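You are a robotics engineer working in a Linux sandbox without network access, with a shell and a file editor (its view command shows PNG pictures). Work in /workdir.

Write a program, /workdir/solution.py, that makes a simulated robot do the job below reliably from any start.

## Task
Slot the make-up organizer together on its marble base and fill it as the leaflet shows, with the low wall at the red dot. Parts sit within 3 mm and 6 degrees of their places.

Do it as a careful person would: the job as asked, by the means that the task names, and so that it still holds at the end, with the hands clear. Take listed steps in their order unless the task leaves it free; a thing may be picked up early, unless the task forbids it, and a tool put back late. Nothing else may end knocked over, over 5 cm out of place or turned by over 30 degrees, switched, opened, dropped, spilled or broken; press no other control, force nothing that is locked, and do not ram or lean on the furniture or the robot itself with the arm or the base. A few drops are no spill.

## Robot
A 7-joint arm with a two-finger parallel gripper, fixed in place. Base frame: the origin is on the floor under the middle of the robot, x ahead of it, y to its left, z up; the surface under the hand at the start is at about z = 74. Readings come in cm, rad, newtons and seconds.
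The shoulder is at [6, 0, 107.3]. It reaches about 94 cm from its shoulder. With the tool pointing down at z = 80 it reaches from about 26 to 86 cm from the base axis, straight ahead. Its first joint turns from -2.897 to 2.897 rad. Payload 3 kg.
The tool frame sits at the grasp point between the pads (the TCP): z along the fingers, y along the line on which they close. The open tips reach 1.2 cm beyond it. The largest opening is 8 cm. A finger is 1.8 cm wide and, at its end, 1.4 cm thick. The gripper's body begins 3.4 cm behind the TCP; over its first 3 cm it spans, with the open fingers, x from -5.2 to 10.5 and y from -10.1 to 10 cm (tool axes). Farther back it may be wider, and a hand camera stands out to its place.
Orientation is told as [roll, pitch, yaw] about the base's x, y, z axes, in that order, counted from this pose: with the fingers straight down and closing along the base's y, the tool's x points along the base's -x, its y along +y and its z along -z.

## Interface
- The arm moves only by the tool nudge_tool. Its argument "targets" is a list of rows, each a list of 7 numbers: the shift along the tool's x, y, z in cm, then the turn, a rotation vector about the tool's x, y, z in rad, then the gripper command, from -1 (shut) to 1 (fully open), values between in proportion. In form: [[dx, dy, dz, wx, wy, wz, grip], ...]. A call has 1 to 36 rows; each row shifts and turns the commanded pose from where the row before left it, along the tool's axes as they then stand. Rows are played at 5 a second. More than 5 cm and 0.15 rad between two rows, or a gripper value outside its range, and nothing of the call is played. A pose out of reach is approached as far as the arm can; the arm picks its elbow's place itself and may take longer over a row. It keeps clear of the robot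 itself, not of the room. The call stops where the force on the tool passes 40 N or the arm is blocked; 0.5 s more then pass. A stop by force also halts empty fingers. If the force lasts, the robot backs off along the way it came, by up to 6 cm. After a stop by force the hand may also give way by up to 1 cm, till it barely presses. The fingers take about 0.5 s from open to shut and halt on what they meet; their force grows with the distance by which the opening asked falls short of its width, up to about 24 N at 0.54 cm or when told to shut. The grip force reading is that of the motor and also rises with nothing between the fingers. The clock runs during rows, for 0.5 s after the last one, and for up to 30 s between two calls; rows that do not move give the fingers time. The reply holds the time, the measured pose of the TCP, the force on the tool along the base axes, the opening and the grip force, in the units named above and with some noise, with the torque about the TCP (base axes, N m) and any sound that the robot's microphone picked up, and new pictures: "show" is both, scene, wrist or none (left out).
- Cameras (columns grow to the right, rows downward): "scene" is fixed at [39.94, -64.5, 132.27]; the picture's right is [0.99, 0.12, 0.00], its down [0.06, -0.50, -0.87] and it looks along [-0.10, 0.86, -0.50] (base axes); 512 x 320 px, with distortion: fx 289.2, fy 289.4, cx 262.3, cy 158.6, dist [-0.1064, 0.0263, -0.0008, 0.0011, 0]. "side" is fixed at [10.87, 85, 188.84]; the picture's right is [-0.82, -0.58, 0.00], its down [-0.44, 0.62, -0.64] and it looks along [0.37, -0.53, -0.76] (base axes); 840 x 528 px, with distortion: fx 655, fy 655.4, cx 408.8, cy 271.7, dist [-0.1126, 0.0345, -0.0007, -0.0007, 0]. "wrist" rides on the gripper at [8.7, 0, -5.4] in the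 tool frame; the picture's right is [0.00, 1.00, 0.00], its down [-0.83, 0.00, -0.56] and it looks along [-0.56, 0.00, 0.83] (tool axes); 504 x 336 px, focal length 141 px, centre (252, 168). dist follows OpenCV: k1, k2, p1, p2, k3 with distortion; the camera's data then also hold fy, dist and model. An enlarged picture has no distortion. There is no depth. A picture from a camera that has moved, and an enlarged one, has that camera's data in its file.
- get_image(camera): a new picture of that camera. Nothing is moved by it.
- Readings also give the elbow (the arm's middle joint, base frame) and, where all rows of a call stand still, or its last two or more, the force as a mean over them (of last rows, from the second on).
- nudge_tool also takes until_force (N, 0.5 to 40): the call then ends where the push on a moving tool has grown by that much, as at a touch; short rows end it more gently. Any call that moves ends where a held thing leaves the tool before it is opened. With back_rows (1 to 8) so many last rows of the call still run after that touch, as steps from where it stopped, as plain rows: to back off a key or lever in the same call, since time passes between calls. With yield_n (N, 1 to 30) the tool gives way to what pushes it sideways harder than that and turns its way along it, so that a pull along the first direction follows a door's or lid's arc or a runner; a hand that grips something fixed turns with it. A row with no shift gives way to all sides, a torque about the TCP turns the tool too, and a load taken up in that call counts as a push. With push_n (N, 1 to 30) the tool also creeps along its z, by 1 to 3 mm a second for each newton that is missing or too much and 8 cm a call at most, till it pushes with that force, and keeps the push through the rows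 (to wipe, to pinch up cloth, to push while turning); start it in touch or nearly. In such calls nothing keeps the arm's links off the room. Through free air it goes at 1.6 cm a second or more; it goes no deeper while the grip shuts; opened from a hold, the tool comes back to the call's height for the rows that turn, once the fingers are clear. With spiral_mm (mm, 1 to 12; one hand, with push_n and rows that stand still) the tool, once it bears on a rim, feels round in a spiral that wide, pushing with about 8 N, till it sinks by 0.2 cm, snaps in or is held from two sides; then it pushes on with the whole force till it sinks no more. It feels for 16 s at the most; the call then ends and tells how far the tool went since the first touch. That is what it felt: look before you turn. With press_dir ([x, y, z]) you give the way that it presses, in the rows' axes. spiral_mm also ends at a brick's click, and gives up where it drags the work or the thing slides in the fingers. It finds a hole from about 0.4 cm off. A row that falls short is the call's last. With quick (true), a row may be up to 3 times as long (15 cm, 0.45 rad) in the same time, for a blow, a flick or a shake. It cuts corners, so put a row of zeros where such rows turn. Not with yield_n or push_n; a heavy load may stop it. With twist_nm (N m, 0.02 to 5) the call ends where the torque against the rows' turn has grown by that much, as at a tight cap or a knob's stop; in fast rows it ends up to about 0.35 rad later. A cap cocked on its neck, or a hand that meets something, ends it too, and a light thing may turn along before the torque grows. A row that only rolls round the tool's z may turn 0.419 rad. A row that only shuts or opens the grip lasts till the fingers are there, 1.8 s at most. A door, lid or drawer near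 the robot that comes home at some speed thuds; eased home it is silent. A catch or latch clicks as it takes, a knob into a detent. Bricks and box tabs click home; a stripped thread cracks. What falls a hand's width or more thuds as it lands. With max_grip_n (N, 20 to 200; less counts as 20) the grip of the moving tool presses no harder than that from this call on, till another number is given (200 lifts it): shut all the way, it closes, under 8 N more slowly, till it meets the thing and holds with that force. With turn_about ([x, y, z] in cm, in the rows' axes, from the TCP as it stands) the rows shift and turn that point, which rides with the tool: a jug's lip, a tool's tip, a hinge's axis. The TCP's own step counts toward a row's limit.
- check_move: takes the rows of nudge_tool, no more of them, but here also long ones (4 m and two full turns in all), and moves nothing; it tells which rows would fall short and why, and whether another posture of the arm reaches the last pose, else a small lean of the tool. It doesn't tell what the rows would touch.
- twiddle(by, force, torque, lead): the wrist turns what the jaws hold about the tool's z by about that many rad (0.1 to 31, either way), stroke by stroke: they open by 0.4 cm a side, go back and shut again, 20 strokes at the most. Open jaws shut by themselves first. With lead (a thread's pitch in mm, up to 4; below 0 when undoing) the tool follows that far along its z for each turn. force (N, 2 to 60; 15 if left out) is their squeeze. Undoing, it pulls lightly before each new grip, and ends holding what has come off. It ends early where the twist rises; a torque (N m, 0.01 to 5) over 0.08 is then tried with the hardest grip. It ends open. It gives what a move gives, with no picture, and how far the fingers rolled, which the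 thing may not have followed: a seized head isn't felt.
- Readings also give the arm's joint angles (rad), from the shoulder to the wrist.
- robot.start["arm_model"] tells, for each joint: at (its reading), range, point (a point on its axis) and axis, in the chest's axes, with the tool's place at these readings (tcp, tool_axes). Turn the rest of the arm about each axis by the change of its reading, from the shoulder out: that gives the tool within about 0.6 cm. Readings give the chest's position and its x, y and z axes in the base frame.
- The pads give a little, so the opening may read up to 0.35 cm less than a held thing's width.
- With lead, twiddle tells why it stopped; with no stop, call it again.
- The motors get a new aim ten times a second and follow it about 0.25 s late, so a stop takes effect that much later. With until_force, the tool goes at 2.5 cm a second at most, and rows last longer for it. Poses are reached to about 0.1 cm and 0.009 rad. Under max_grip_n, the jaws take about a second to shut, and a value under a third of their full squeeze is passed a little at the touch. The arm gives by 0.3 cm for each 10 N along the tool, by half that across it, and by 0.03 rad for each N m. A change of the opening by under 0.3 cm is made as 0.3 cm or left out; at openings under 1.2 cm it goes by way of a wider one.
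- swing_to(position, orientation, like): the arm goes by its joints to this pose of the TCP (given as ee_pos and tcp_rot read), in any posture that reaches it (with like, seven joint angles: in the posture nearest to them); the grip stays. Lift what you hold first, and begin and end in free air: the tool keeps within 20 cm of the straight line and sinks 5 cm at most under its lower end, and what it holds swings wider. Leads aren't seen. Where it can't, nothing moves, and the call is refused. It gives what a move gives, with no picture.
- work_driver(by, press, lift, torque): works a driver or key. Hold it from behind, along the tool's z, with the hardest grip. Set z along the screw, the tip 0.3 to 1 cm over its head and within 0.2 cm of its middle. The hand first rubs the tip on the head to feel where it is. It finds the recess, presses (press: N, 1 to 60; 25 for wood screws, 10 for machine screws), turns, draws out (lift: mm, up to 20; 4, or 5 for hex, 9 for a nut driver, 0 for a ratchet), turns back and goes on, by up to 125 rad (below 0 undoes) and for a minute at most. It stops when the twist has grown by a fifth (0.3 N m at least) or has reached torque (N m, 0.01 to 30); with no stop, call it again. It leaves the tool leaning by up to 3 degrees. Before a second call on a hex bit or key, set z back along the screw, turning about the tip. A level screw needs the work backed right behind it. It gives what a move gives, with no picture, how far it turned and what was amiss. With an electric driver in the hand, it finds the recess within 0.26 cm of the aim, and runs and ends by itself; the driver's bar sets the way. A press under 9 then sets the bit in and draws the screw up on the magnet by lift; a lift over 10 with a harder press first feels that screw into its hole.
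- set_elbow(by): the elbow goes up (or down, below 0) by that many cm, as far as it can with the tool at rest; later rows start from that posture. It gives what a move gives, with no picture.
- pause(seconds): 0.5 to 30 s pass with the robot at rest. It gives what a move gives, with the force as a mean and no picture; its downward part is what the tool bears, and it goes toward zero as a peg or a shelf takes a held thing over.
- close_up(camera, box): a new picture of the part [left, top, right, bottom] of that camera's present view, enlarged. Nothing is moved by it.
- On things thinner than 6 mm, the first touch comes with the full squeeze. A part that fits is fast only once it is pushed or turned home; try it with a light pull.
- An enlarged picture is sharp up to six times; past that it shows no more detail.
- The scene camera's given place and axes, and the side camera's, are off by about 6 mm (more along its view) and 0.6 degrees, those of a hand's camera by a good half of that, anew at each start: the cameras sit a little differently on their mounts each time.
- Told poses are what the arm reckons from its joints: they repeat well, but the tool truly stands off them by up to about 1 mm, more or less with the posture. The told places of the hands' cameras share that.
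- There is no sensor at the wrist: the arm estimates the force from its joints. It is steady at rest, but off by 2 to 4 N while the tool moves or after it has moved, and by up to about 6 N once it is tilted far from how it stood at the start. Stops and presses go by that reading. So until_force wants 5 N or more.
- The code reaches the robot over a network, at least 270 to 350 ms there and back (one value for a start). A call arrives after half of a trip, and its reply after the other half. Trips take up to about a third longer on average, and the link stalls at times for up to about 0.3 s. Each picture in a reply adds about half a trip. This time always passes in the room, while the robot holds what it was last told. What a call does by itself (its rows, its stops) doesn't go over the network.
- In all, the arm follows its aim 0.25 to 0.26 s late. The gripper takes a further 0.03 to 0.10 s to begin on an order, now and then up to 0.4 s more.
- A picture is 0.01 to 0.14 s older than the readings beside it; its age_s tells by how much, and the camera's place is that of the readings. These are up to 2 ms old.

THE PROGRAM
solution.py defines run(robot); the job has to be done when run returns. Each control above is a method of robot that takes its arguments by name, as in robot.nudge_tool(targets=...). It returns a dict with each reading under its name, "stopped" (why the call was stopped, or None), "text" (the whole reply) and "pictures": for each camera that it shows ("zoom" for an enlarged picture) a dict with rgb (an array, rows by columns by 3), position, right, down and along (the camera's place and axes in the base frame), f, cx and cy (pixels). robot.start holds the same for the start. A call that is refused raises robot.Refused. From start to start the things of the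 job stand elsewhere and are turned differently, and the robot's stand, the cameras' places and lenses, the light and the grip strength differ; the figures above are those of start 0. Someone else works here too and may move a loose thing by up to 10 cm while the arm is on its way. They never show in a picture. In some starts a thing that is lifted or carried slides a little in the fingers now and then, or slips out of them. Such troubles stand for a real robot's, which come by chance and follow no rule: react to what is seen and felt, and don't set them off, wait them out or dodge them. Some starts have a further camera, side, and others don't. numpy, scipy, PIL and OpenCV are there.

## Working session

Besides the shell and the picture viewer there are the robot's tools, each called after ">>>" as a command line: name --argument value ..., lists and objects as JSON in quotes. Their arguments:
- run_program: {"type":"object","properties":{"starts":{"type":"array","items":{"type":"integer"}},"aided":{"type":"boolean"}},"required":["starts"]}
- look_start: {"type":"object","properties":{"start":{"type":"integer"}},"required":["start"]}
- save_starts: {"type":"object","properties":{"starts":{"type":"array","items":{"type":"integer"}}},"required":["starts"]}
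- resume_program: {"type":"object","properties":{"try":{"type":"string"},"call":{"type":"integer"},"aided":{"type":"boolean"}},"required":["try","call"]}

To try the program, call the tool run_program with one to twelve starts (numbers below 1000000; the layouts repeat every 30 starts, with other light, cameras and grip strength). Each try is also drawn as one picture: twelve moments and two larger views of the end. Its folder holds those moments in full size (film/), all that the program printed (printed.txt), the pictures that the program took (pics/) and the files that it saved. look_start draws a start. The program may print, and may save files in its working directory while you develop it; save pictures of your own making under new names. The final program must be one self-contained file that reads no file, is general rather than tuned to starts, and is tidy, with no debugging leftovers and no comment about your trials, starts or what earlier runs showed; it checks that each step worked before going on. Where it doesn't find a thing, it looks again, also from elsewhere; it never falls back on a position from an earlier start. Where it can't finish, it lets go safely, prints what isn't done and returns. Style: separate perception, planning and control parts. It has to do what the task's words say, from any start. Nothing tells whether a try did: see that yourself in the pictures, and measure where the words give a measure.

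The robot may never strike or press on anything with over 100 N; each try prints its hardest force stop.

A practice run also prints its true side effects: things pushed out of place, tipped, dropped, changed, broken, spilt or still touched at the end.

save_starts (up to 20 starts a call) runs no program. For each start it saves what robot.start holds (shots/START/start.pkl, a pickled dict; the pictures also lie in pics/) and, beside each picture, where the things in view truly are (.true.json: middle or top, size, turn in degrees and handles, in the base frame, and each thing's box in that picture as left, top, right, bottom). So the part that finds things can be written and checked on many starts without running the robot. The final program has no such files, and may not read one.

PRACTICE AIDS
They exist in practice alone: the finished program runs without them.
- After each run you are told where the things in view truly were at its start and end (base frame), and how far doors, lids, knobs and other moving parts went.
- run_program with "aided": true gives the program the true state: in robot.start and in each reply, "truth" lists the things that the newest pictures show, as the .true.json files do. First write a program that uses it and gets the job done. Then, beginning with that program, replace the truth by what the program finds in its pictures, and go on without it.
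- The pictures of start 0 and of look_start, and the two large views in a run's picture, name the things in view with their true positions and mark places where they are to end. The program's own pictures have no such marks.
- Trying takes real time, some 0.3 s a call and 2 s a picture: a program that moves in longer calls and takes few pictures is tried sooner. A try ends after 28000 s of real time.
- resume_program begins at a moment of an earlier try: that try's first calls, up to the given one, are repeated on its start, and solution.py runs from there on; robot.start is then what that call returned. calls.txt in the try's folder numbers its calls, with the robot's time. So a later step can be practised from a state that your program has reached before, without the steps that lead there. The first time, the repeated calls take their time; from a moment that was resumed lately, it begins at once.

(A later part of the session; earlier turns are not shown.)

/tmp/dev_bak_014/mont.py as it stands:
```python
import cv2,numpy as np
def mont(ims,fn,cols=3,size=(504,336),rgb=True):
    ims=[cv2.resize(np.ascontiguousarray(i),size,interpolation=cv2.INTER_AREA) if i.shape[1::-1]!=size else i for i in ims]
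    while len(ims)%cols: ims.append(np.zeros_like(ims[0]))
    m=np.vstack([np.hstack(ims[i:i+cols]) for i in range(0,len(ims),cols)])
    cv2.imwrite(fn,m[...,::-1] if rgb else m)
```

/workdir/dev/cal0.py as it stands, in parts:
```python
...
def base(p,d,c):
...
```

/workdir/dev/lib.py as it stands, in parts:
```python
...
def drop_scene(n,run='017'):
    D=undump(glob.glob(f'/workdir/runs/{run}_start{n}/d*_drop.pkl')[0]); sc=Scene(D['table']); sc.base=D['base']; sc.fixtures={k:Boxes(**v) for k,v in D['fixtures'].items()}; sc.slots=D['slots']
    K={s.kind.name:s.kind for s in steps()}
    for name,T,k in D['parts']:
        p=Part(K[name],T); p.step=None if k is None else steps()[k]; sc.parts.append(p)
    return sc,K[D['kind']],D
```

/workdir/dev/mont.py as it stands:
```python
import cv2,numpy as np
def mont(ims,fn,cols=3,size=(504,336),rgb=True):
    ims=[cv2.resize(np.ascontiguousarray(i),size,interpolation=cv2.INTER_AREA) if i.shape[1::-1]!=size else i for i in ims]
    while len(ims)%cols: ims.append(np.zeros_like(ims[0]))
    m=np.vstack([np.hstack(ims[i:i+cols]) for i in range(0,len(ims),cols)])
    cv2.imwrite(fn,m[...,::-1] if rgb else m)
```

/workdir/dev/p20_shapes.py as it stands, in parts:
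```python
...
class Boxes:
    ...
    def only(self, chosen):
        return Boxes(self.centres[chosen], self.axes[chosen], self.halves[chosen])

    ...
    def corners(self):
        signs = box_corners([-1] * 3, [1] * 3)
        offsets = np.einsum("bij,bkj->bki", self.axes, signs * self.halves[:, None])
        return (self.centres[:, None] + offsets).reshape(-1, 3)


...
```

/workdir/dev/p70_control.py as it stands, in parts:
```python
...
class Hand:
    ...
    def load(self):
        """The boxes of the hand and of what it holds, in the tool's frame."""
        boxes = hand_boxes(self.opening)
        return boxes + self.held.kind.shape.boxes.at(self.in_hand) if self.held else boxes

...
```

View /workdir/runs/020_start0/film.png

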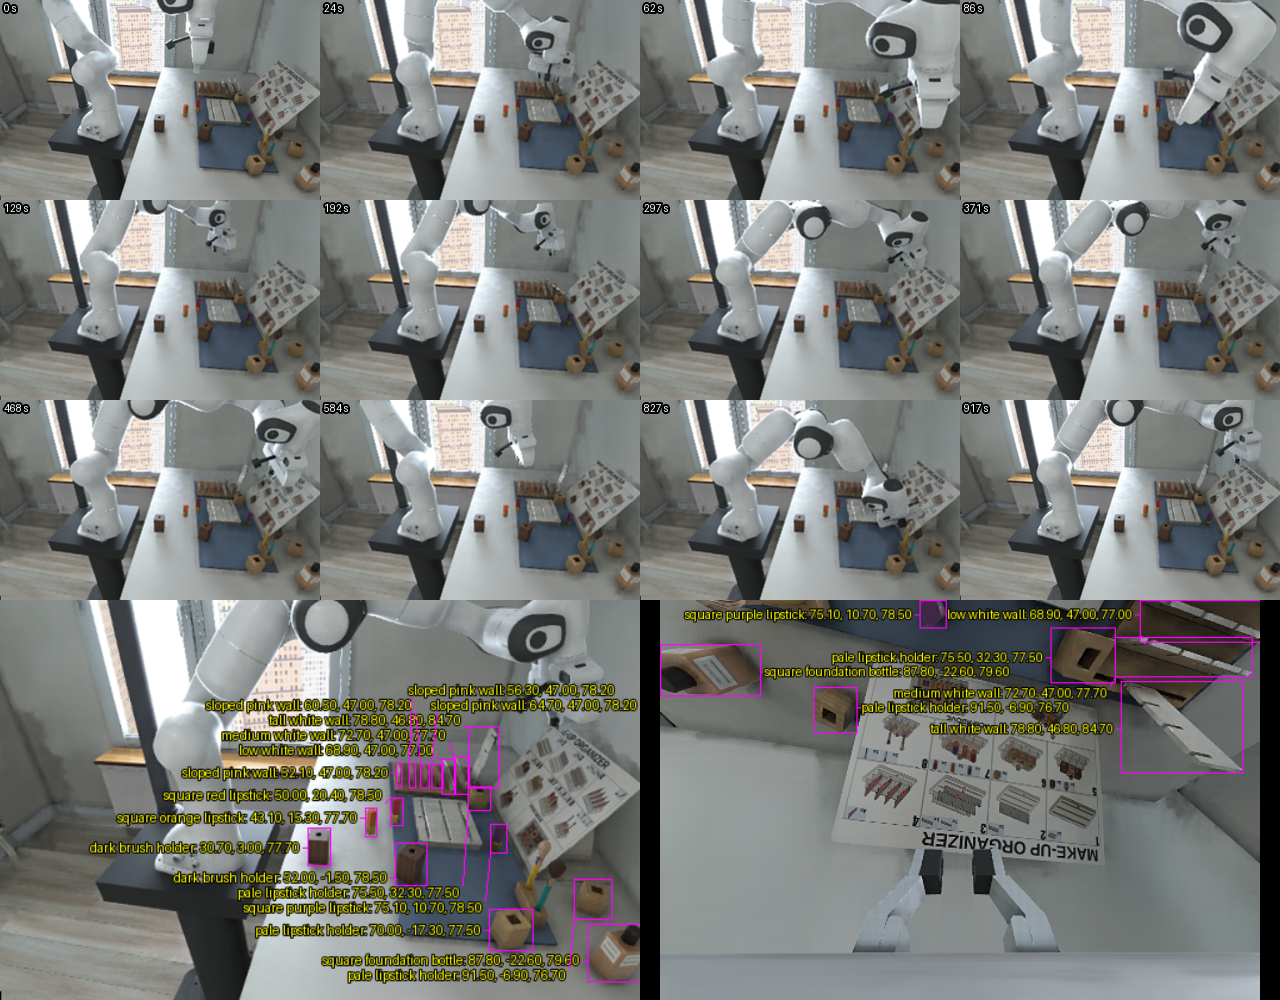

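```bash
cd /workdir/runs/020_start3; sed -n '/DROP/,$p' log.txt | cut -c1-200 | grep -v -E 'review (pale|dark|red|orange|purple|bottle|teal|yellow)' | head -30; echo; cd ../020_start14;  sed -n '/DROP/,$p' log.txt | cut -c1-200 | grep -v -E 'review (pale|dark|red|orange|purple|bottle|teal|yellow)' | head -20; ls ../020_start3/*examine* | head -4; ls ../020_start14/*examine* | head -4
```

```text
 442 DROP pink wall [62.273 28.364 86.676] 25 of 46
 444   lost pink wall [62.255 28.385 86.686]
 444 TROUBLE induced drop
 448   swing None [-0.158 -0.003  0.159  0.002 -0.015 -0.001  0.017]
 460   review low wall c0.80 e0.55 [ 0.422  0.041  0.067 -0.001  0.165 -0.002]
 460   unseated low wall
 482   fallen pink wall [58.962 24.513 76.778] tilt 128 c1.00 e0.78 gap -0.23
 482   found pink wall [58.962 24.513 76.778] tilt 128 c1.00 e0.78
 495   review medium wall c1.00 e0.60 [ 0.088 -0.033  0.114  0.005 -0.023 -0.001]
 496   review low wall c0.96 e0.56 [-0.014  0.01   0.021  0.003  0.001  0.001]
 496   review pink wall c1.00 e0.74 [-0.012  0.01   0.013 -0.     0.014  0.001]
 510   review medium wall c1.00 e0.58 [ 0.099 -0.056  0.069 -0.001 -0.009 -0.002]
 511   review low wall c0.97 e0.54 [-0.02  -0.021 -0.013 -0.001  0.026 -0.   ]
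 511   review pink wall c0.99 e0.75 [ 0.017 -0.018  0.004  0.006 -0.014 -0.001]
 511 TROUBLE there is no way to bring the low wall to its place
 518   swing None [-0.18   0.     0.181 -0.002  0.002  0.004  0.001]
 526   review medium wall c1.00 e0.56 [ 0.099 -0.062  0.066  0.001 -0.007 -0.003]
 526   review low wall c0.97 e0.54 [ 0.005 -0.013  0.009 -0.002  0.    -0.   ]
 526   review pink wall c0.99 e0.77 [ 0.014 -0.007 -0.017 -0.003 -0.002 -0.   ]
 526 TROUBLE there is no way to bring the low wall to its place
 544   review medium wall c1.00 e0.56 [ 0.07  -0.047  0.038  0.002 -0.004 -0.002]
 545   review low wall c0.97 e0.55 [-0.029  0.013 -0.06   0.003  0.004 -0.   ]
 545   review pink wall c0.99 e0.75 [-0.038  0.007 -0.026  0.     0.001  0.001]
 545 TROUBLE there is no way to bring the low wall to its place
 563   review medium wall c1.00 e0.57 [ 0.069 -0.072  0.074 -0.    -0.006 -0.002]
 564   review low wall c0.97 e0.53 [-0.003 -0.009  0.058 -0.001 -0.002  0.   ]
 564   review pink wall c0.99 e0.76 [ 0.004 -0.013  0.047  0.002 -0.001 -0.001]
 564 TROUBLE there is no way to bring the low wall to its place
 574   swing None [-0.16  -0.001  0.16  -0.001  0.002  0.002 -0.003]
 581   review medium wall c1.00 e0.55 [ 0.08  -0.046  0.044 -0.003 -0.004 -0.004]

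 616 DROP pink wall [68.53  19.56  87.415] 19 of 27
 617   lost pink wall [68.522 19.557 87.405]
 617 TROUBLE induced drop
 651   fallen pink wall [71.917 17.339 77.595] tilt 34 c1.00 e0.80 gap -0.15
 651   found pink wall [71.917 17.339 77.595] tilt 34 c1.00 e0.80
 662   review pink wall c0.95 e0.70 [-0.016 -0.005  0.219  0.014 -0.001  0.007]
 662   review pink wall c1.00 e0.80 [ 0.054 -0.003 -0.136  0.003 -0.004  0.001]
 699   review pink wall c0.96 e0.72 [-0.01  -0.027  0.151 -0.005  0.001  0.   ]
 699   review pink wall c1.00 e0.83 [-0.008  0.007  0.022 -0.     0.001 -0.   ]
 699 TROUBLE there is no way to bring the pink wall to its place
 722   review pink wall c0.96 e0.72 [-0.033 -0.03   0.117 -0.003  0.004 -0.   ]
 722   review pink wall c0.99 e0.87 [-0.016  0.001  0.037 -0.001  0.002 -0.   ]
 722 TROUBLE there is no way to bring the pink wall to its place
 738   review pink wall c0.94 e0.68 [-0.028  0.017  0.232  0.013 -0.003  0.005]
 738   review pink wall c1.00 e0.80 [ 0.009 -0.002 -0.036  0.001 -0.003 -0.   ]
 738 TROUBLE there is no way to bring the pink wall to its place
 754   review pink wall c0.95 e0.72 [-0.006 -0.019  0.161 -0.005 -0.     0.   ]
 754   review pink wall c1.00 e0.84 [ 0.009  0.013  0.026 -0.001  0.003  0.   ]
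 754 TROUBLE there is no way to bring the pink wall to its place
 773   review pink wall c0.97 e0.71 [-0.036 -0.02   0.097 -0.004  0.003 -0.001]
../020_start3/v024_examine.jpg
../020_start3/v025_examine.jpg
../020_start3/v026_examine.jpg
../020_start3/v027_examine.jpg
../020_start14/v041_examine.jpg
../020_start14/v042_examine.jpg
../020_start14/v043_examine.jpg
../020_start14/v044_examine.jpg
```

```bash
cd /workdir/runs/020_start2; sed -n '/DROP/,$p' log.txt | cut -c1-200 | grep -v -E 'review (pale|dark|red|orange|purple|bottle|teal|yellow)|down|assembly' | head -90
```

```text
 283 DROP tall wall [75.77  32.665 86.771] 16 of 43
 285   lost tall wall [75.85  32.575 86.791]
 285 TROUBLE induced drop
 300   review medium wall c0.97 e0.54 [ 0.248 -0.019  0.055  0.003  0.098  0.003]
 333   fallen tall wall [75.056 32.037 78.019] tilt 55 c0.99 e0.65 gap -0.29
 333   found tall wall [75.056 32.037 78.019] tilt 55 c0.99 e0.65
 348   review pink wall c0.95 e0.62 [-0.025 -0.012 -0.024  0.004  0.     0.   ]
 350   review pink wall c0.98 e0.56 [-0.028 -0.013  0.009  0.003  0.004  0.003]
 353   review medium wall c0.97 e0.55 [-0.032 -0.005  0.019 -0.006  0.011 -0.   ]
 354   review tall wall c0.99 e0.64 [ 0.01   0.019 -0.04  -0.002  0.     0.001]
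 392 == tall wall to seat rough from [75.066 32.057 77.979] to [74.044 16.042 78.955] pad [4.2 0.  2.6] tilts 29 0 cost 8.0 0.0
 401   pre c1.00 e0.78 [-0.071  0.096 -0.083 -0.003 -0.001  0.001]
 404   grip 1.0 26.8 [ 2.1 -1.8  7.5] 0
 423   held firm 32.9 [-0.097 -0.131 -0.039 -0.007] slid 42.6 [-0.722 -0.215  0.977 -0.008]
 435   held firm 37.5 [-0.    -0.049  0.029 -0.003] slid 39.1 [ 0.318 -0.051  0.215  0.   ]
 459   short -0.46 drop 0.0
 463   done c1.00 e0.64 [-0.041  0.006  0.07  -0.    -0.    -0.005]
 466 == medium wall to seat  from [78.211 41.999 77.628] to [68.545 16.01  78.247] pad [-8.415  0.     2.377] tilts 23 23 cost 2.4 0.4
 472   pre c0.40 e0.41 [-0.273 -0.005  0.028  0.     0.036  0.003]
 477   grip 0.48 27.1 [5.4 1.2 0.3] 0
 492   held firm 43.4 [ 0.02  -0.096  0.054  0.001] slid 44.8 [ 0.077 -0.089  0.106 -0.001]
 502 stopped stopped in row 2: the force on the tool changed by as much as was asked; the commanded pose now lies on the row's line, as far along as the tool got [ 2.4 -1.   0.3]
 503   short 0.10 drop 0.0
 507   done c1.00 e0.71 [-0.033 -0.011 -0.065  0.003  0.012  0.006]
 518 == low wall to seat  from [73.805 42.006 76.878] to [63.046 15.978 77.54 ] pad [-0.039  0.     1.697] tilts 8 8 cost 1.3 1.4
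 524   pre c1.00 e0.81 [ 0.185 -0.051  0.    -0.     0.004  0.002]
 528   grip 0.44 27.1 [-1.7 -0.4  1.6] 0
 543   held firm 43.5 [ 0.059 -0.09   0.087 -0.002] slid 37.9 [-0.076 -0.094  0.152  0.013]
 555   short 0.02 drop 0.0
 559   done c1.00 e0.80 [ 0.045 -0.     0.033 -0.004  0.005  0.001]
 559 == pink wall to seat  from [57.022 41.908 78.071] to [68.592  7.76  79.544] pad [2.2  0.   1.06] tilts 0 0 cost 0.2 0.0
 566   pre c0.92 e0.84 [ 0.047  0.015  0.008  0.    -0.003  0.004]
 569   grip 0.44 26.3 [ 2.4 -0.4  0.6] 0
 572   swing the held thing left the tool; the commanded pose is now the measured one [ 0.004  0.    -0.002  0.002  0.002 -0.001 -0.002]
 572   lost pink wall [56.984 41.958 86.496]
 572 TROUBLE the pink wall slipped out of the fingers
 583   review tall wall c0.99 e0.45 [-0.284  0.046  0.634 -0.002  0.03   0.021]
 583   unseated tall wall
 607   fallen pink wall [53.683 39.58  75.328] tilt 112 c1.00 e0.81 gap 0.03
 607   found pink wall [53.683 39.58  75.328] tilt 112 c1.00 e0.81
 620   review pink wall c1.00 e0.60 [ 0.01   0.092 -0.009  0.001  0.004 -0.004]
 624   review pink wall c0.99 e0.77 [-0.044 -0.023 -0.005 -0.005 -0.009 -0.001]
 625 == tall wall to seat  from [73.76  16.088 79.589] to [74.044 16.042 78.955] pad [4.2 0.  2.6] tilts 2 0 cost 0.0 0.0
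 630   pre c0.83 e0.24 [-0.138 -0.009  0.004 -0.     0.013 -0.006]
 643   review tall wall c0.99 e0.26 [ 0.134 -0.131 -0.228 -0.047  0.02  -0.025]
 643   lost tall wall [73.76  16.088 79.589]
 644   review medium wall c1.00 e0.52 [-0.028 -0.088 -0.003  0.002  0.008  0.001]
 645 TROUBLE the tall wall isn't as it was
 673   fallen tall wall [74.052 15.392 79.419] tilt 3 c0.99 e0.56 gap -0.79
 673   found tall wall [74.052 15.392 79.419] tilt 3 c0.99 e0.56
 684   review medium wall c1.00 e0.56 [-0.041 -0.105  0.035 -0.004  0.021  0.001]
 685   review tall wall c0.98 e0.56 [ 0.01  -0.006 -0.003  0.001  0.003  0.001]
 685 == tall wall to seat  from [74.062 15.386 79.416] to [74.044 16.042 78.955] pad [4.2 0.  2.6] tilts 3 0 cost 0.0 0.0
 689   pre c1.00 e0.82 [ 0.107 -0.01   0.004 -0.     0.     0.003]
 692   grip 0.48 27.3 [0.1 0.3 2.6] 0
 700   held firm 57.8 [-0.029 -0.056  0.075  0.007] slid 56.5 [ 0.046 -0.054  0.123 -0.003]
 715 stopped stopped in row 2: the force on the tool changed by as much as was asked; the commanded pose now lies on the row's line, as far along as the tool got [-0.6  1.   0.6]
 717   short -0.44 drop 0.0
 720   done c1.00 e0.82 [ 0.056 -0.012 -0.009 -0.003 -0.    -0.001]
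 725 == pink wall to seat  from [61.219 42.008 78.057] to [68.592  7.76  79.544] pad [2.2  0.   1.06] tilts 0 0 cost 0.3 0.0
 730   pre c0.94 e0.90 [ 0.064 -0.01   0.001 -0.     0.     0.005]
 732   grip 0.44 27.4 [-0.4 -0.2  1.1] 0
 745   held firm 57.1 [ 0.058 -0.185  0.043  0.005] slid 57.5 [ 0.067 -0.185  0.047  0.006]
 763 stopped stopped in row 2: the force on the tool changed by as much as was asked; the commanded pose now lies on the row's line, as far along as the tool got [ 1.5 -2.   0.6]
 765   short -0.30 drop 0.0
 768   done c1.00 e0.90 [ 0.017  0.006  0.061 -0.008 -0.001  0.   ]
 771 == pink wall to seat  from [65.379 41.93  78.044] to [68.56  13.26  79.546] pad [2.239 0.    1.057] tilts 8 7 cost 0.5 0.1
 777   pre c1.00 e0.90 [-0.048  0.006  0.005  0.    -0.006 -0.002]
 780   grip 0.44 26.8 [3.1 0.  1.2] 0
 791   held firm 54.8 [ 0.058 -0.026 -0.018 -0.01 ] slid 49.6 [ 0.066 -0.022 -0.034 -0.009]
 807 stopped stopped in row 2: the force on the tool changed by as much as was asked; the commanded pose now lies on the row's line, as far along as the tool got [ 0.8 -0.6  1. ]
 809   short -0.30 drop 0.0
 812   done c1.00 e0.89 [-0.012  0.037  0.064  0.01   0.001 -0.001]
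 814 == pink wall to seat  from [69.579 41.955 78.067] to [68.527 18.76  79.549] pad [2.2  0.   1.06] tilts 0 0 cost 0.0 0.5
 819   pre c0.98 e0.91 [ 0.124  0.013  0.005 -0.001  0.007 -0.001]
 824   grip 0.44 27.2 [-0.3 -0.6  1.1] 0
 835   held firm 60.4 [ 0.005 -0.133  0.035  0.006] slid 60.6 [ 0.006 -0.133  0.037  0.006]
 853   short -0.04 drop 0.0
 857   done c1.00 e0.90 [ 0.027 -0.064  0.056 -0.01  -0.001 -0.001]
 861 == pink wall aside  from [53.639 39.557 75.323] to [57.032 44.804 81.974] pad [-3.9    1.35  -1.282] tilts 22 90 cost 0.4 9.6
 866   pre c0.99 e0.88 [-0.01   0.096 -0.083 -0.004 -0.03   0.   ]
 871 stopped stopped in row 2: the force on the tool changed by as much as was asked; the commanded pose now lies on the row's line, as far along as the tool got [-1.8 -2.2  3.3]
 873   grip 3.44 27.2 [-0.7 -0.9  0.7] 0.7000000000000001
 883   held firm 21.9 [-0.11  -0.18  -0.054  0.006] slid 23.3 [-0.54  -0.212  0.066  0.024]
 888   held firm 23.3 [ 0.009 -0.007 -0.015  0.002] slid 23.4 [-0.379 -0.036  0.078  0.02 ]
 891 stopped stopped in row 4: the force on the tool changed by as much as was asked; the commanded pose now lies on the row's line, as far along as the tool got [ 1.3 -0.5  2. ]
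 892   short 0.69 drop 0.0
 893 stopped stopped in row 2: the held thing left the tool; the commanded pose is now the measured one [ 0.3 -0.4  0.7]
 893   lost pink wall [57.077 44.825 83.94 ]
 893 TROUBLE the pink wall slipped out of the fingers
```

```bash
cd /workdir/runs/020_start2; sed -n '/893 TROUBLE/,$p' log.txt | cut -c1-200 | grep -v -E 'review (pale|dark|red|orange|purple|bottle|teal|yellow)|down|assembly' | head -40; echo; cd ../020_start4; sed -n '/DROP/,$p' log.txt | cut -c1-200 | grep -v -E 'review (pale|dark|red|orange|purple|bottle|teal|yellow)|down|assembly' | head -100
```

```text
 893 TROUBLE the pink wall slipped out of the fingers
 908   fallen pink wall [64.112 44.721 76.129] tilt 91 c0.99 e0.76 gap 0.12
 908   found pink wall [64.112 44.721 76.129] tilt 91 c0.99 e0.76
 916   review pink wall c0.99 e0.77 [ 0.002 -0.041 -0.001  0.004 -0.001 -0.001]
 919 == pink wall aside  from [64.115 44.68  76.128] to [57.032 44.804 81.974] pad [-1.6    1.35  -0.989] tilts 0 90 cost 0.2 9.6
 924   pre c0.99 e0.86 [ 0.095  0.086 -0.042 -0.008  0.002 -0.   ]
 932 stopped stopped in row 2: the force on the tool changed by as much as was asked; the commanded pose now lies on the row's line, as far along as the tool got [-0.3  0.9  2.6]
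 936   grip 4.08 26.8 [0.8 1.4 1.9] 0.6589620187554778
 947   held firm 9.9 [-0.02   0.043  0.077  0.013] slid 19.3 [-0.458 -0.136  0.204 -0.072]
 951   held firm 22.3 [ 0.045  0.009 -0.038  0.007] slid 42.3 [0.153 0.024 0.191 0.077]
 955   held firm 52.9 [ 0.002  0.    -0.014  0.001] slid 43.5 [-0.002  0.001 -0.003 -0.001]
 965   short 0.09 drop 0.0
 968   done c0.99 e0.82 [ 0.025  0.043  0.023 -0.008 -0.003  0.003]
 969 == pink wall to seat  from [57.057 44.847 81.997] to [68.495 24.26  79.551] pad [-2.962  0.    -0.288] tilts 45 45 cost 4.2 3.1
 974   pre c0.97 e0.72 [ 0.074  0.001  0.002 -0.     0.009 -0.002]
 977   grip 0.44 27.2 [ 0.8 -1.9  0.7] 0
 979   refused [ 1.012  1.175 -0.319  0.782 -0.237  1.803 -0.768] [ 1.022  0.704 -0.724  1.826 -2.433 -0.062 -3.248]
 980   refused [ 1.012  1.175 -0.319  0.782 -0.237  1.803 -0.768] [ 1.017  0.939 -0.521  1.304 -1.335  0.871 -2.008]
 983   refused [ 1.025  0.942 -0.534  1.307 -1.333  0.862 -2.002] [ 1.022  0.704 -0.724  1.826 -2.433 -0.062 -3.248]
 993   held firm 13.3 [ 0.018 -0.033 -0.016 -0.01 ] slid 34.0 [ 0.34  -0.043  0.114 -0.012]
 999   held firm 32.9 [-0.018  0.004  0.033  0.001] slid 19.0 [ 0.11   0.006 -0.01   0.035]
1022 stopped stopped in row 1: the force on the tool changed by as much as was asked; the commanded pose now lies on the row's line, as far along as the tool got [-2.6  0.3  2.3]
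1024   short -0.30 drop 0.0
1028   done c1.00 e0.90 [-0.005  0.03  -0.046  0.     0.002  0.003]
1038   review pink wall c0.97 e0.68 [ 0.047 -0.035  0.047 -0.002  0.004 -0.003]
1038   review pink wall c0.94 e0.68 [ 0.007 -0.013  0.058  0.002  0.006  0.002]
1038   review pink wall c0.94 e0.77 [ 0.082 -0.083  0.041  0.033  0.006  0.009]
1038   review pink wall c0.91 e0.73 [-0.054 -0.129  0.091  0.002  0.008  0.006]

 628 DROP pink wall [63.904 23.692 87.72 ] 16 of 28
 630   lost pink wall [63.904 23.682 87.83 ]
 630 TROUBLE induced drop
 661   fallen pink wall [61.699 21.728 76.526] tilt 89 c1.00 e0.78 gap -0.04
 661   found pink wall [61.699 21.728 76.526] tilt 89 c1.00 e0.78
 673   review pink wall c0.99 e0.77 [-0.026  0.007 -0.051 -0.    -0.007 -0.001]
 690 == pink wall aside  from [61.673 21.735 76.475] to [52.101 34.873 82.   ] pad [-1.6    1.35  -0.989] tilts 2 90 cost 0.1 9.6
 695   pre c0.99 e0.89 [-0.015 -0.018 -0.014  0.009 -0.004  0.001]
 705 stopped stopped in row 1: the force on the tool passed its limit at 40 N (the readings are from after the stop); the commanded pose is now the measured one [-0.5  0.9  2.1]
 707   grip 4.06 35.9 [0.  1.4 1.2] 0.4899357313172498
 721   held firm 29.3 [-0.175 -0.178  0.015 -0.012] slid 21.8 [-0.004 -0.133  0.151 -0.057]
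 726 stopped stopped in row 4: the force on the tool changed by as much as was asked; the commanded pose now lies on the row's line, as far along as the tool got [-0.1  1.9 -1.9]
 727   short 0.51 drop 0.0
 733   held firm 29.3 [ 0.008  0.031 -0.004 -0.006] slid 21.1 [-0.011  0.028 -0.017  0.045]
 739 stopped stopped in row 4: the force on the tool changed by as much as was asked; the commanded pose now lies on the row's line, as far along as the tool got [-0.1  0.9  0. ]
 740   short 0.56 drop 0.0
 746   held firm 29.4 [-0.032 -0.014 -0.006 -0.006] slid 21.2 [-0.074 -0.024 -0.02   0.042]
 750 stopped stopped in row 4: the force on the tool changed by as much as was asked; the commanded pose now lies on the row's line, as far along as the tool got [ 0.9  1.  -0.6]
 752   short 0.49 drop 0.0
 758   held firm 28.1 [ 0.006  0.016 -0.021 -0.003] slid 18.3 [-0.161 -0.009  0.037 -0.059]
 763 stopped stopped in row 4: the force on the tool changed by as much as was asked; the commanded pose now lies on the row's line, as far along as the tool got [ 0.4  3.3 -1.9]
 764   short 0.53 drop 0.0
 771   held firm 26.2 [ 0.     0.009  0.015 -0.002] slid 16.8 [-0.165 -0.019  0.069 -0.066]
 775 stopped stopped in row 4: the force on the tool changed by as much as was asked; the commanded pose now lies on the row's line, as far along as the tool got [ 2.   1.1 -1.2]
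 776   short 0.52 drop 0.0
 783   held firm 27.5 [-0.011  0.025  0.026 -0.002] slid 22.6 [-0.144  0.001  0.032 -0.031]
 787 stopped stopped in row 4: the force on the tool changed by as much as was asked; the commanded pose now lies on the row's line, as far along as the tool got [ 0.7  1.7 -1.2]
 788   short 0.52 drop 0.0
 794   held firm 30.3 [-0.007  0.006 -0.008  0.003] slid 20.5 [-0.03  -0.007 -0.187  0.046]
 798 stopped stopped in row 4: the force on the tool changed by as much as was asked; the commanded pose now lies on the row's line, as far along as the tool got [-0.4  1.6 -1.9]
 799   short 0.54 drop 0.0
 804   held firm 27.3 [-0.005  0.007 -0.02  -0.003] slid 17.6 [-0.135 -0.019 -0.023 -0.046]
 809 stopped stopped in row 4: the force on the tool changed by as much as was asked; the commanded pose now lies on the row's line, as far along as the tool got [ 0.7  2.  -1. ]
 810   short 0.53 drop 0.0
 816   held firm 28.2 [-0.007  0.009  0.015 -0.007] slid 16.0 [-0.041  0.008  0.131 -0.069]
 822 stopped stopped in row 4: the force on the tool changed by as much as was asked; the commanded pose now lies on the row's line, as far along as the tool got [ 0.3  1.9 -2.2]
 824   short 0.53 drop 0.0
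 829   held firm 25.7 [-0.007  0.006 -0.033  0.   ] slid 24.3 [ 0.035  0.007 -0.053  0.021]
 834 stopped stopped in row 4: the force on the tool changed by as much as was asked; the commanded pose now lies on the row's line, as far along as the tool got [-0.9  1.  -1.5]
 836   short 0.51 drop 0.0
 840   held firm 28.9 [ 0.008 -0.003  0.031  0.   ] slid 16.7 [-0.006 -0.003  0.104 -0.045]
 844 stopped stopped in row 4: the force on the tool changed by as much as was asked; the commanded pose now lies on the row's line, as far along as the tool got [ 1.8  1.4 -2. ]
 846   short 0.52 drop 0.0
 851   held firm 30.4 [ 0.    -0.023  0.011  0.005] slid 18.9 [-0.03  -0.032 -0.202  0.042]
 855 stopped stopped in row 4: the force on the tool changed by as much as was asked; the commanded pose now lies on the row's line, as far along as the tool got [ 0.4  2.4 -2.1]
 856   short 0.51 drop 0.0
 861   held firm 30.1 [-0.016  0.001  0.006 -0.012] slid 24.0 [-0.097 -0.015 -0.04  -0.043]
 865 stopped stopped in row 4: the force on the tool changed by as much as was asked; the commanded pose now lies on the row's line, as far along as the tool got [-0.1  2.2 -1.5]
 866   short 0.55 drop 0.0
 871   held firm 29.9 [ 0.032  0.017 -0.056 -0.003] slid 24.7 [-0.067 -0.007 -0.14   0.038]
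 875 stopped stopped in row 4: the force on the tool changed by as much as was asked; the commanded pose now lies on the row's line, as far along as the tool got [ 0.2  2.4 -2.9]
 876   short 0.60 drop 0.0
 877 TROUBLE the pink wall doesn't go in
 883   held firm 32.0 [ 0.021 -0.018 -0.012 -0.01 ] slid 25.8 [-0.092 -0.035 -0.047 -0.055]
 887 stopped stopped in row 4: the force on the tool changed by as much as was asked; the commanded pose now lies on the row's line, as far along as the tool got [ 0.4  1.6 -0.8]
 888   short 0.62 drop 0.0
 893   held firm 32.4 [-0.012 -0.005 -0.015 -0.009] slid 22.1 [-0.215 -0.028  0.04  -0.073]
 896 stopped stopped in row 4: the force on the tool changed by as much as was asked; the commanded pose now lies on the row's line, as far along as the tool got [-0.3  0.8 -1.7]
 897   short 0.56 drop 0.0
 902   held firm 33.8 [-0.012  0.005 -0.019 -0.015] slid 24.2 [-0.133 -0.01  -0.012 -0.072]
 906 stopped stopped in row 4: the force on the tool changed by as much as was asked; the commanded pose now lies on the row's line, as far along as the tool got [-0.2  2.  -1.2]
 907   short 0.57 drop 0.0
 911   held firm 31.6 [ 0.022 -0.021 -0.01  -0.017] slid 22.3 [-0.137 -0.04   0.041 -0.08 ]
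 915 stopped stopped in row 4: the force on the tool changed by as much as was asked; the commanded pose now lies on the row's line, as far along as the tool got [1.5 1.4 0. ]
 916   short 0.62 drop 0.0
 921   held firm 32.8 [-0.048 -0.009 -0.021 -0.016] slid 24.0 [-0.023 -0.003  0.036 -0.055]
 925 stopped stopped in row 4: the force on the tool changed by as much as was asked; the commanded pose now lies on the row's line, as far along as the tool got [ 1.3  1.4 -0.1]
 927   short 0.57 drop 0.0
 931   held firm 32.6 [ 0.015  0.061 -0.032 -0.011] slid 26.1 [-0.06   0.053 -0.042 -0.055]
 936 stopped stopped in row 4: the force on the tool changed by as much as was asked; the commanded pose now lies on the row's line, as far along as the tool got [ 0.3  1.2 -2.8]
 937   short 0.57 drop 0.0
 944   held firm 33.3 [-0.003 -0.011 -0.004 -0.008] slid 26.8 [ 0.009 -0.024 -0.24  -0.043]
 950 stopped stopped in row 4: the force on the tool changed by as much as was asked; the commanded pose now lies on the row's line, as far along as the tool got [ 0.1  1.6 -1.6]
 951   short 0.59 drop 0.0
 956   held firm 34.0 [ 0.002 -0.024 -0.015 -0.015] slid 23.7 [-0.128 -0.037 -0.016 -0.079]
 961 stopped stopped in row 4: the force on the tool changed by as much as was asked; the commanded pose now lies on the row's line, as far along as the tool got [ 1.3  1.7 -1.7]
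 963   short 0.57 drop 0.0
 967   held firm 33.2 [-0.017  0.006 -0.007 -0.01 ] slid 28.2 [-0.082 -0.002 -0.016 -0.051]
 971 stopped stopped in row 4: the force on the tool changed by as much as was asked; the commanded pose now lies on the row's line, as far along as the tool got [ 0.7  0.4 -1.7]
 972   short 0.59 drop 0.0
 978   held firm 33.6 [ 0.002 -0.02  -0.03  -0.011] slid 23.2 [-0.086 -0.029 -0.024 -0.061]
 978 TROUBLE the pink wall has shifted too far in the fingers
 997   lost pink wall [34.645 42.715 80.424]
1004   review pink wall c0.94 e0.71 [-0.051  0.086  0.033 -0.002  0.005  0.001]
1005   review pink wall c0.96 e0.72 [-0.038  0.135  0.049  0.001  0.004 -0.002]
1005   review pink wall c0.96 e0.71 [-0.034  0.112  0.067  0.     0.002 -0.002]
1018   fallen pink wall [32.753 43.125 74.23 ] tilt 89 c0.99 e0.77 gap -0.03
1018   found pink wall [32.753 43.125 74.23 ] tilt 89 c0.99 e0.77
1027   review pink wall c1.00 e0.82 [ 0.025  0.006 -0.095  0.012 -0.006  0.003]
1033 == pink wall aside  from [32.778 43.131 74.135] to [52.101 34.873 82.   ] pad [-1.6    1.35  -0.989] tilts 0 90 cost 0.6 9.6
1039   pre c0.99 e0.90 [ 0.008 -0.027 -0.014  0.01  -0.001  0.   ]
1047 stopped stopped in row 2: the force on the tool changed by as much as was asked; the commanded pose now lies on the row's line, as far along as the tool got [1.  0.9 1.8]
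1049   grip 4.06 36.4 [0.8 1.  0.8] 0.5000000000000001
1061   held firm 53.7 [-0.084 -0.145  0.102  0.005] slid 47.2 [-0.047 -0.138  0.051  0.011]
1071 stopped stopped in row 1: the force on the tool changed by as much as was asked; the commanded pose now lies on the row's line, as far along as the tool got [ 1.1  3.6 -1. ]
1073   short -0.10 drop 0.0
1077   done c0.99 e0.83 [ 0.007 -0.022  0.055 -0.006 -0.003 -0.014]
1078 == pink wall to seat  from [52.108 34.852 82.054] to [63.604 14.235 79.605] pad [2.6  0.   1.16] tilts 60 30 cost 2.3 0.7
1084   pre c1.00 e0.89 [-0.02   0.001 -0.004  0.     0.003  0.014]
1088   grip 0.46 36.2 [0.7 4.6 2. ] 0
```

```bash
cd /workdir; cat dev/mv.py; python3 - <<'E'
import cv2,numpy as np
fs=['runs/020_start3/v024_examine.jpg','runs/020_start3/v025_examine.jpg','runs/020_start3/v026_examine.jpg','runs/020_start14/v041_examine.jpg','runs/020_start14/v042_examine.jpg','runs/020_start14/v043_examine.jpg']
ims=[cv2.resize(cv2.imread(f),(504,336)) for f in fs]
cv2.imwrite('pics/a.png',np.vstack([np.hstack(ims[:3]),np.hstack(ims[3:])]))
E
```

```text
import sys,glob,cv2
sys.path.insert(0,'/workdir/dev')
from mont import mont
d=sorted(glob.glob(f'/workdir/runs/{sys.argv[1]}*'))[-1]; F=sorted(glob.glob(d+'/v*.jpg'))
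sel=[]
for a in sys.argv[2:]:
    if '-' in a: i,j=map(int,a.split('-')); sel+=F[i:j+1]
    elif a.isdigit(): sel.append(F[int(a)])
    else: sel+=[f for f in F if a in f.split('/')[-1]]
sel=sel[:16]; n=len(sel)
mont([cv2.imread(f) for f in sel],'/workdir/pics/a.png',cols=2 if n<5 else 3 if n<10 else 4,size=(504,336) if n<10 else (378,252),rgb=False)
```

View /workdir/pics/a.png

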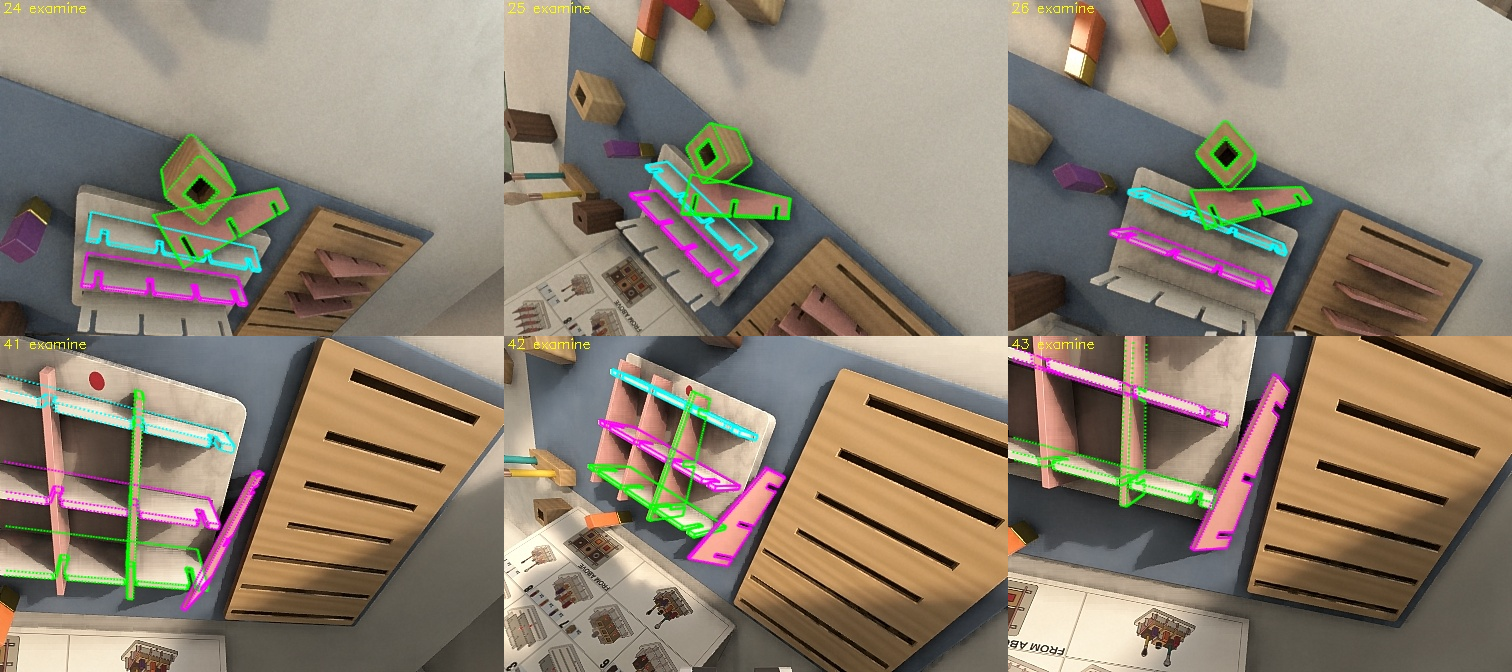

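```bash
cd /workdir/dev; export OMP_NUM_THREADS=1 OPENBLAS_NUM_THREADS=1; cat lib.py; python3 - <<'E'
from lib import *
F=pickle.load(open('fallen.pkl','rb'))
for n in (4,14):
    sc,kind,D=drop_scene(n); T,Ps=F[n]
    print(n,kind.name,T,'base',sc.base[:3,3],'leaflet foot',sc.fixtures['leaflet'].only([1]).corners().min(0),sc.fixtures['leaflet'].only([1]).corners().max(0))
E
ls ../runs/017_start4/*drop*.jpg ../runs/017_start14/*drop*.jpg
```

```text
import pickle,sys,glob,os,time
sys.path.insert(0,'/workdir/dev')
for _f in sorted(glob.glob('/workdir/dev/p[0-9][0-9]_*.py')): exec(compile(open(_f).read(),_f,'exec'))
from mont import mont
def toolpose(p,e): return pose(p,Rotation.from_euler('xyz',e).as_matrix()@TOOL_DOWN)
NOMINAL=pose([8.7,0,-5.32],np.array([[0,1,0],[-.8290,0,-.5592],[-.5592,0,.8290]]).T)
def dataset(path):
    D=pickle.load(open(path,'rb')); P=D['pics']
    cam=Camera('wrist',dict(P[1],f=141.4,cx=252,cy=168),toolpose(P[1]['ee'],P[1]['rot']))
    V={}
    for p in P:
        v=View(p,cam,(finger_boxes(p['opening'])+HAND_BODY).at(toolpose(p['ee'],p['rot']))); v.raw=p; V.setdefault(p['tag'],[]).append(v)
    return cam,V,D
def draw(view,items,cover=None,col=(0,255,0)):
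    im=view.rgb.copy()
    for shape,T in items:
        P,_=visible_edges(shape,T,view,cover if cover is not None else Boxes())
        for u in view.project(P)[0]: cv2.circle(im,tuple(int(round(v*16)) for v in u),8,col,-1,cv2.LINE_AA,4)
    return im
SETS=sorted(glob.glob('/workdir/runs/00[89]_start*/data.pkl'))
def truth_shape(t,cache={}):
    n=t['name']
    if n not in cache:
        cache[n]=(white_wall_shape(t['size'][2]) if 'white' in n else pink_wall_shape() if 'pink' in n else
          holder_shape(5.4,'pale',rectangle(1.06,1.06)) if 'pale' in n else holder_shape(7.4,'dark',circle(.66,count=16)) if 'dark' in n else
          bottle_shape() if 'bottle' in n else lipstick_shape(n.split()[1]))
    return cache[n]
def truth_pose(t): return pose(t['centre'],turn(Z*math.radians(t['yaw'])))
import json
def site_fixtures(scene,o):
    o=np.array([o[0]-63.6,o[1]-21,0])
    S=lambda a,b: Boxes.spanning(np.add(a,o),np.add(b,o))
    a=math.atan2(15.7,26.2)
    scene.fixtures.update(mat=S([48.9,-18,74],[80.1,60,74.8]),rack=S([50.55,36.3,74.8],[78.8,57.7,75.9]),stand=S([75.45,-14,74.8],[78.75,-4,77.8]),
      leaflet=Boxes(np.array([89.85+.3,22.2,87.1])+o,turn(Y*a),[.4,21.3,15.4]),wall=S([103.5,-150,74],[110,150,200]))
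STEPS=None
def steps():
    global STEPS
    if STEPS is None: STEPS=leaflet_steps()
    return STEPS
def kind_of(n):
    K={s.kind.name:s.kind for s in steps()}; w=n.split()
    return K[f'{w[0]} wall' if 'white' in n else 'pink wall' if 'pink' in n else f'{w[0]} holder' if 'holder' in n else 'bottle' if 'bottle' in n else f'{w[1]} lipstick' if 'lipstick' in n else n]
def layout_truth(n):
    th={}
    for f in glob.glob(f'/workdir/shots/{n%30}/pics/*.true.json'):
        d=json.load(open(f))
        for t in (d if isinstance(d,list) else d['things']): th[(t['name'],tuple(t['centre']))]=t
    return list(th.values())
def layout_scene(n,rng=np.random.default_rng(0)):
    T=layout_truth(n); low=[t for t in T if 'low' in t['name']][0]['centre']; o=[low[0]-5.3,low[1]-26]
    sc=Scene(74); sc.base=pose([*o,76.6]); site_fixtures(sc,o)
    for t in T:
        P=truth_pose(t)
        if t['tilt']>45: P=P@pose(rotation=turn(Y*math.pi/2) if rng.random()<.5 else turn(X*math.pi/2))
        sc.parts.append(Part(kind_of(t['name']),P))
    sc.parts+=[Part(kind_of('teal brush'),pose([o[0]+13.55,o[1]-33,82.65])),Part(kind_of('yellow brush'),pose([o[0]+13.55,o[1]-27,82.65]))]
    return sc
def LOG(*a): print(*a,flush=True)
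np.set_printoptions(precision=2,suppress=True,linewidth=200)
def setup(si):
    cal=pickle.load(open('/workdir/dev/cal.pkl','rb'))
    s=SETS[si]; cam,V,D=dataset(s); cam.error,B=cal[s]; n=int(s.split('start')[1].split('/')[0])
    P=apply(B,np.random.default_rng(0).uniform([-7,-10,0],[7,10,0],(300,3)))
    cam.cast=np.median(np.concatenate([tints(sample(v.rgb,v.project(P)[0][None])[0]) for v in V['base']]),0)*[1,1,0]
    return cam,V,D,B,n
def undump(path):
    D=pickle.load(open(path,'rb')); out=[]
    for d in D['views']:
        cam=Camera.__new__(Camera); cam.told_mount,cam.error,cam.cast=d['mount'],d['error'],d['cast']
        v=View.__new__(View); v.rgb=cv2.imdecode(d['rgb'],1); v.camera=cam; v.f=d['f']; v.centre=d['centre']; v.told=d['told']; v.robot=Boxes(**d['robot']); v.likeness=None; v._tensors={}; out.append(v)
    D['views']=out
    if 'cover' in D: D['cover']=Boxes(**D['cover'])
    return D
def drop_scene(n,run='017'):
    D=undump(glob.glob(f'/workdir/runs/{run}_start{n}/d*_drop.pkl')[0]); sc=Scene(D['table']); sc.base=D['base']; sc.fixtures={k:Boxes(**v) for k,v in D['fixtures'].items()}; sc.slots=D['slots']
    K={s.kind.name:s.kind for s in steps()}
    for name,T,k in D['parts']:
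        p=Part(K[name],T); p.step=None if k is None else steps()[k]; sc.parts.append(p)
    return sc,K[D['kind']],D
4 tall wall [[-0.05  0.02  1.   77.41]
 [-1.    0.08 -0.05 15.05]
 [-0.08 -1.    0.01 75.72]
 [ 0.    0.    0.    1.  ]] base [63.59  6.01 76.48] leaflet foot [ 81.12 -15.72  73.97] [97.16 26.64 74.58]
14 tall wall [[-0.06  0.02  1.   82.46]
 [-1.    0.07 -0.06 15.68]
 [-0.07 -1.    0.02 75.73]
 [ 0.    0.    0.    1.  ]] base [68.6   6.   76.45] leaflet foot [ 87.57 -19.16  73.96] [103.19  23.06  74.52]
../runs/017_start14/v005_drop.jpg
../runs/017_start14/v006_drop.jpg
../runs/017_start14/v007_drop.jpg
../runs/017_start14/v008_drop.jpg
../runs/017_start14/v009_drop.jpg
../runs/017_start14/v010_drop.jpg
../runs/017_start4/v005_drop.jpg
../runs/017_start4/v006_drop.jpg
../runs/017_start4/v007_drop.jpg
../runs/017_start4/v008_drop.jpg
../runs/017_start4/v009_drop.jpg
../runs/017_start4/v010_drop.jpg
```

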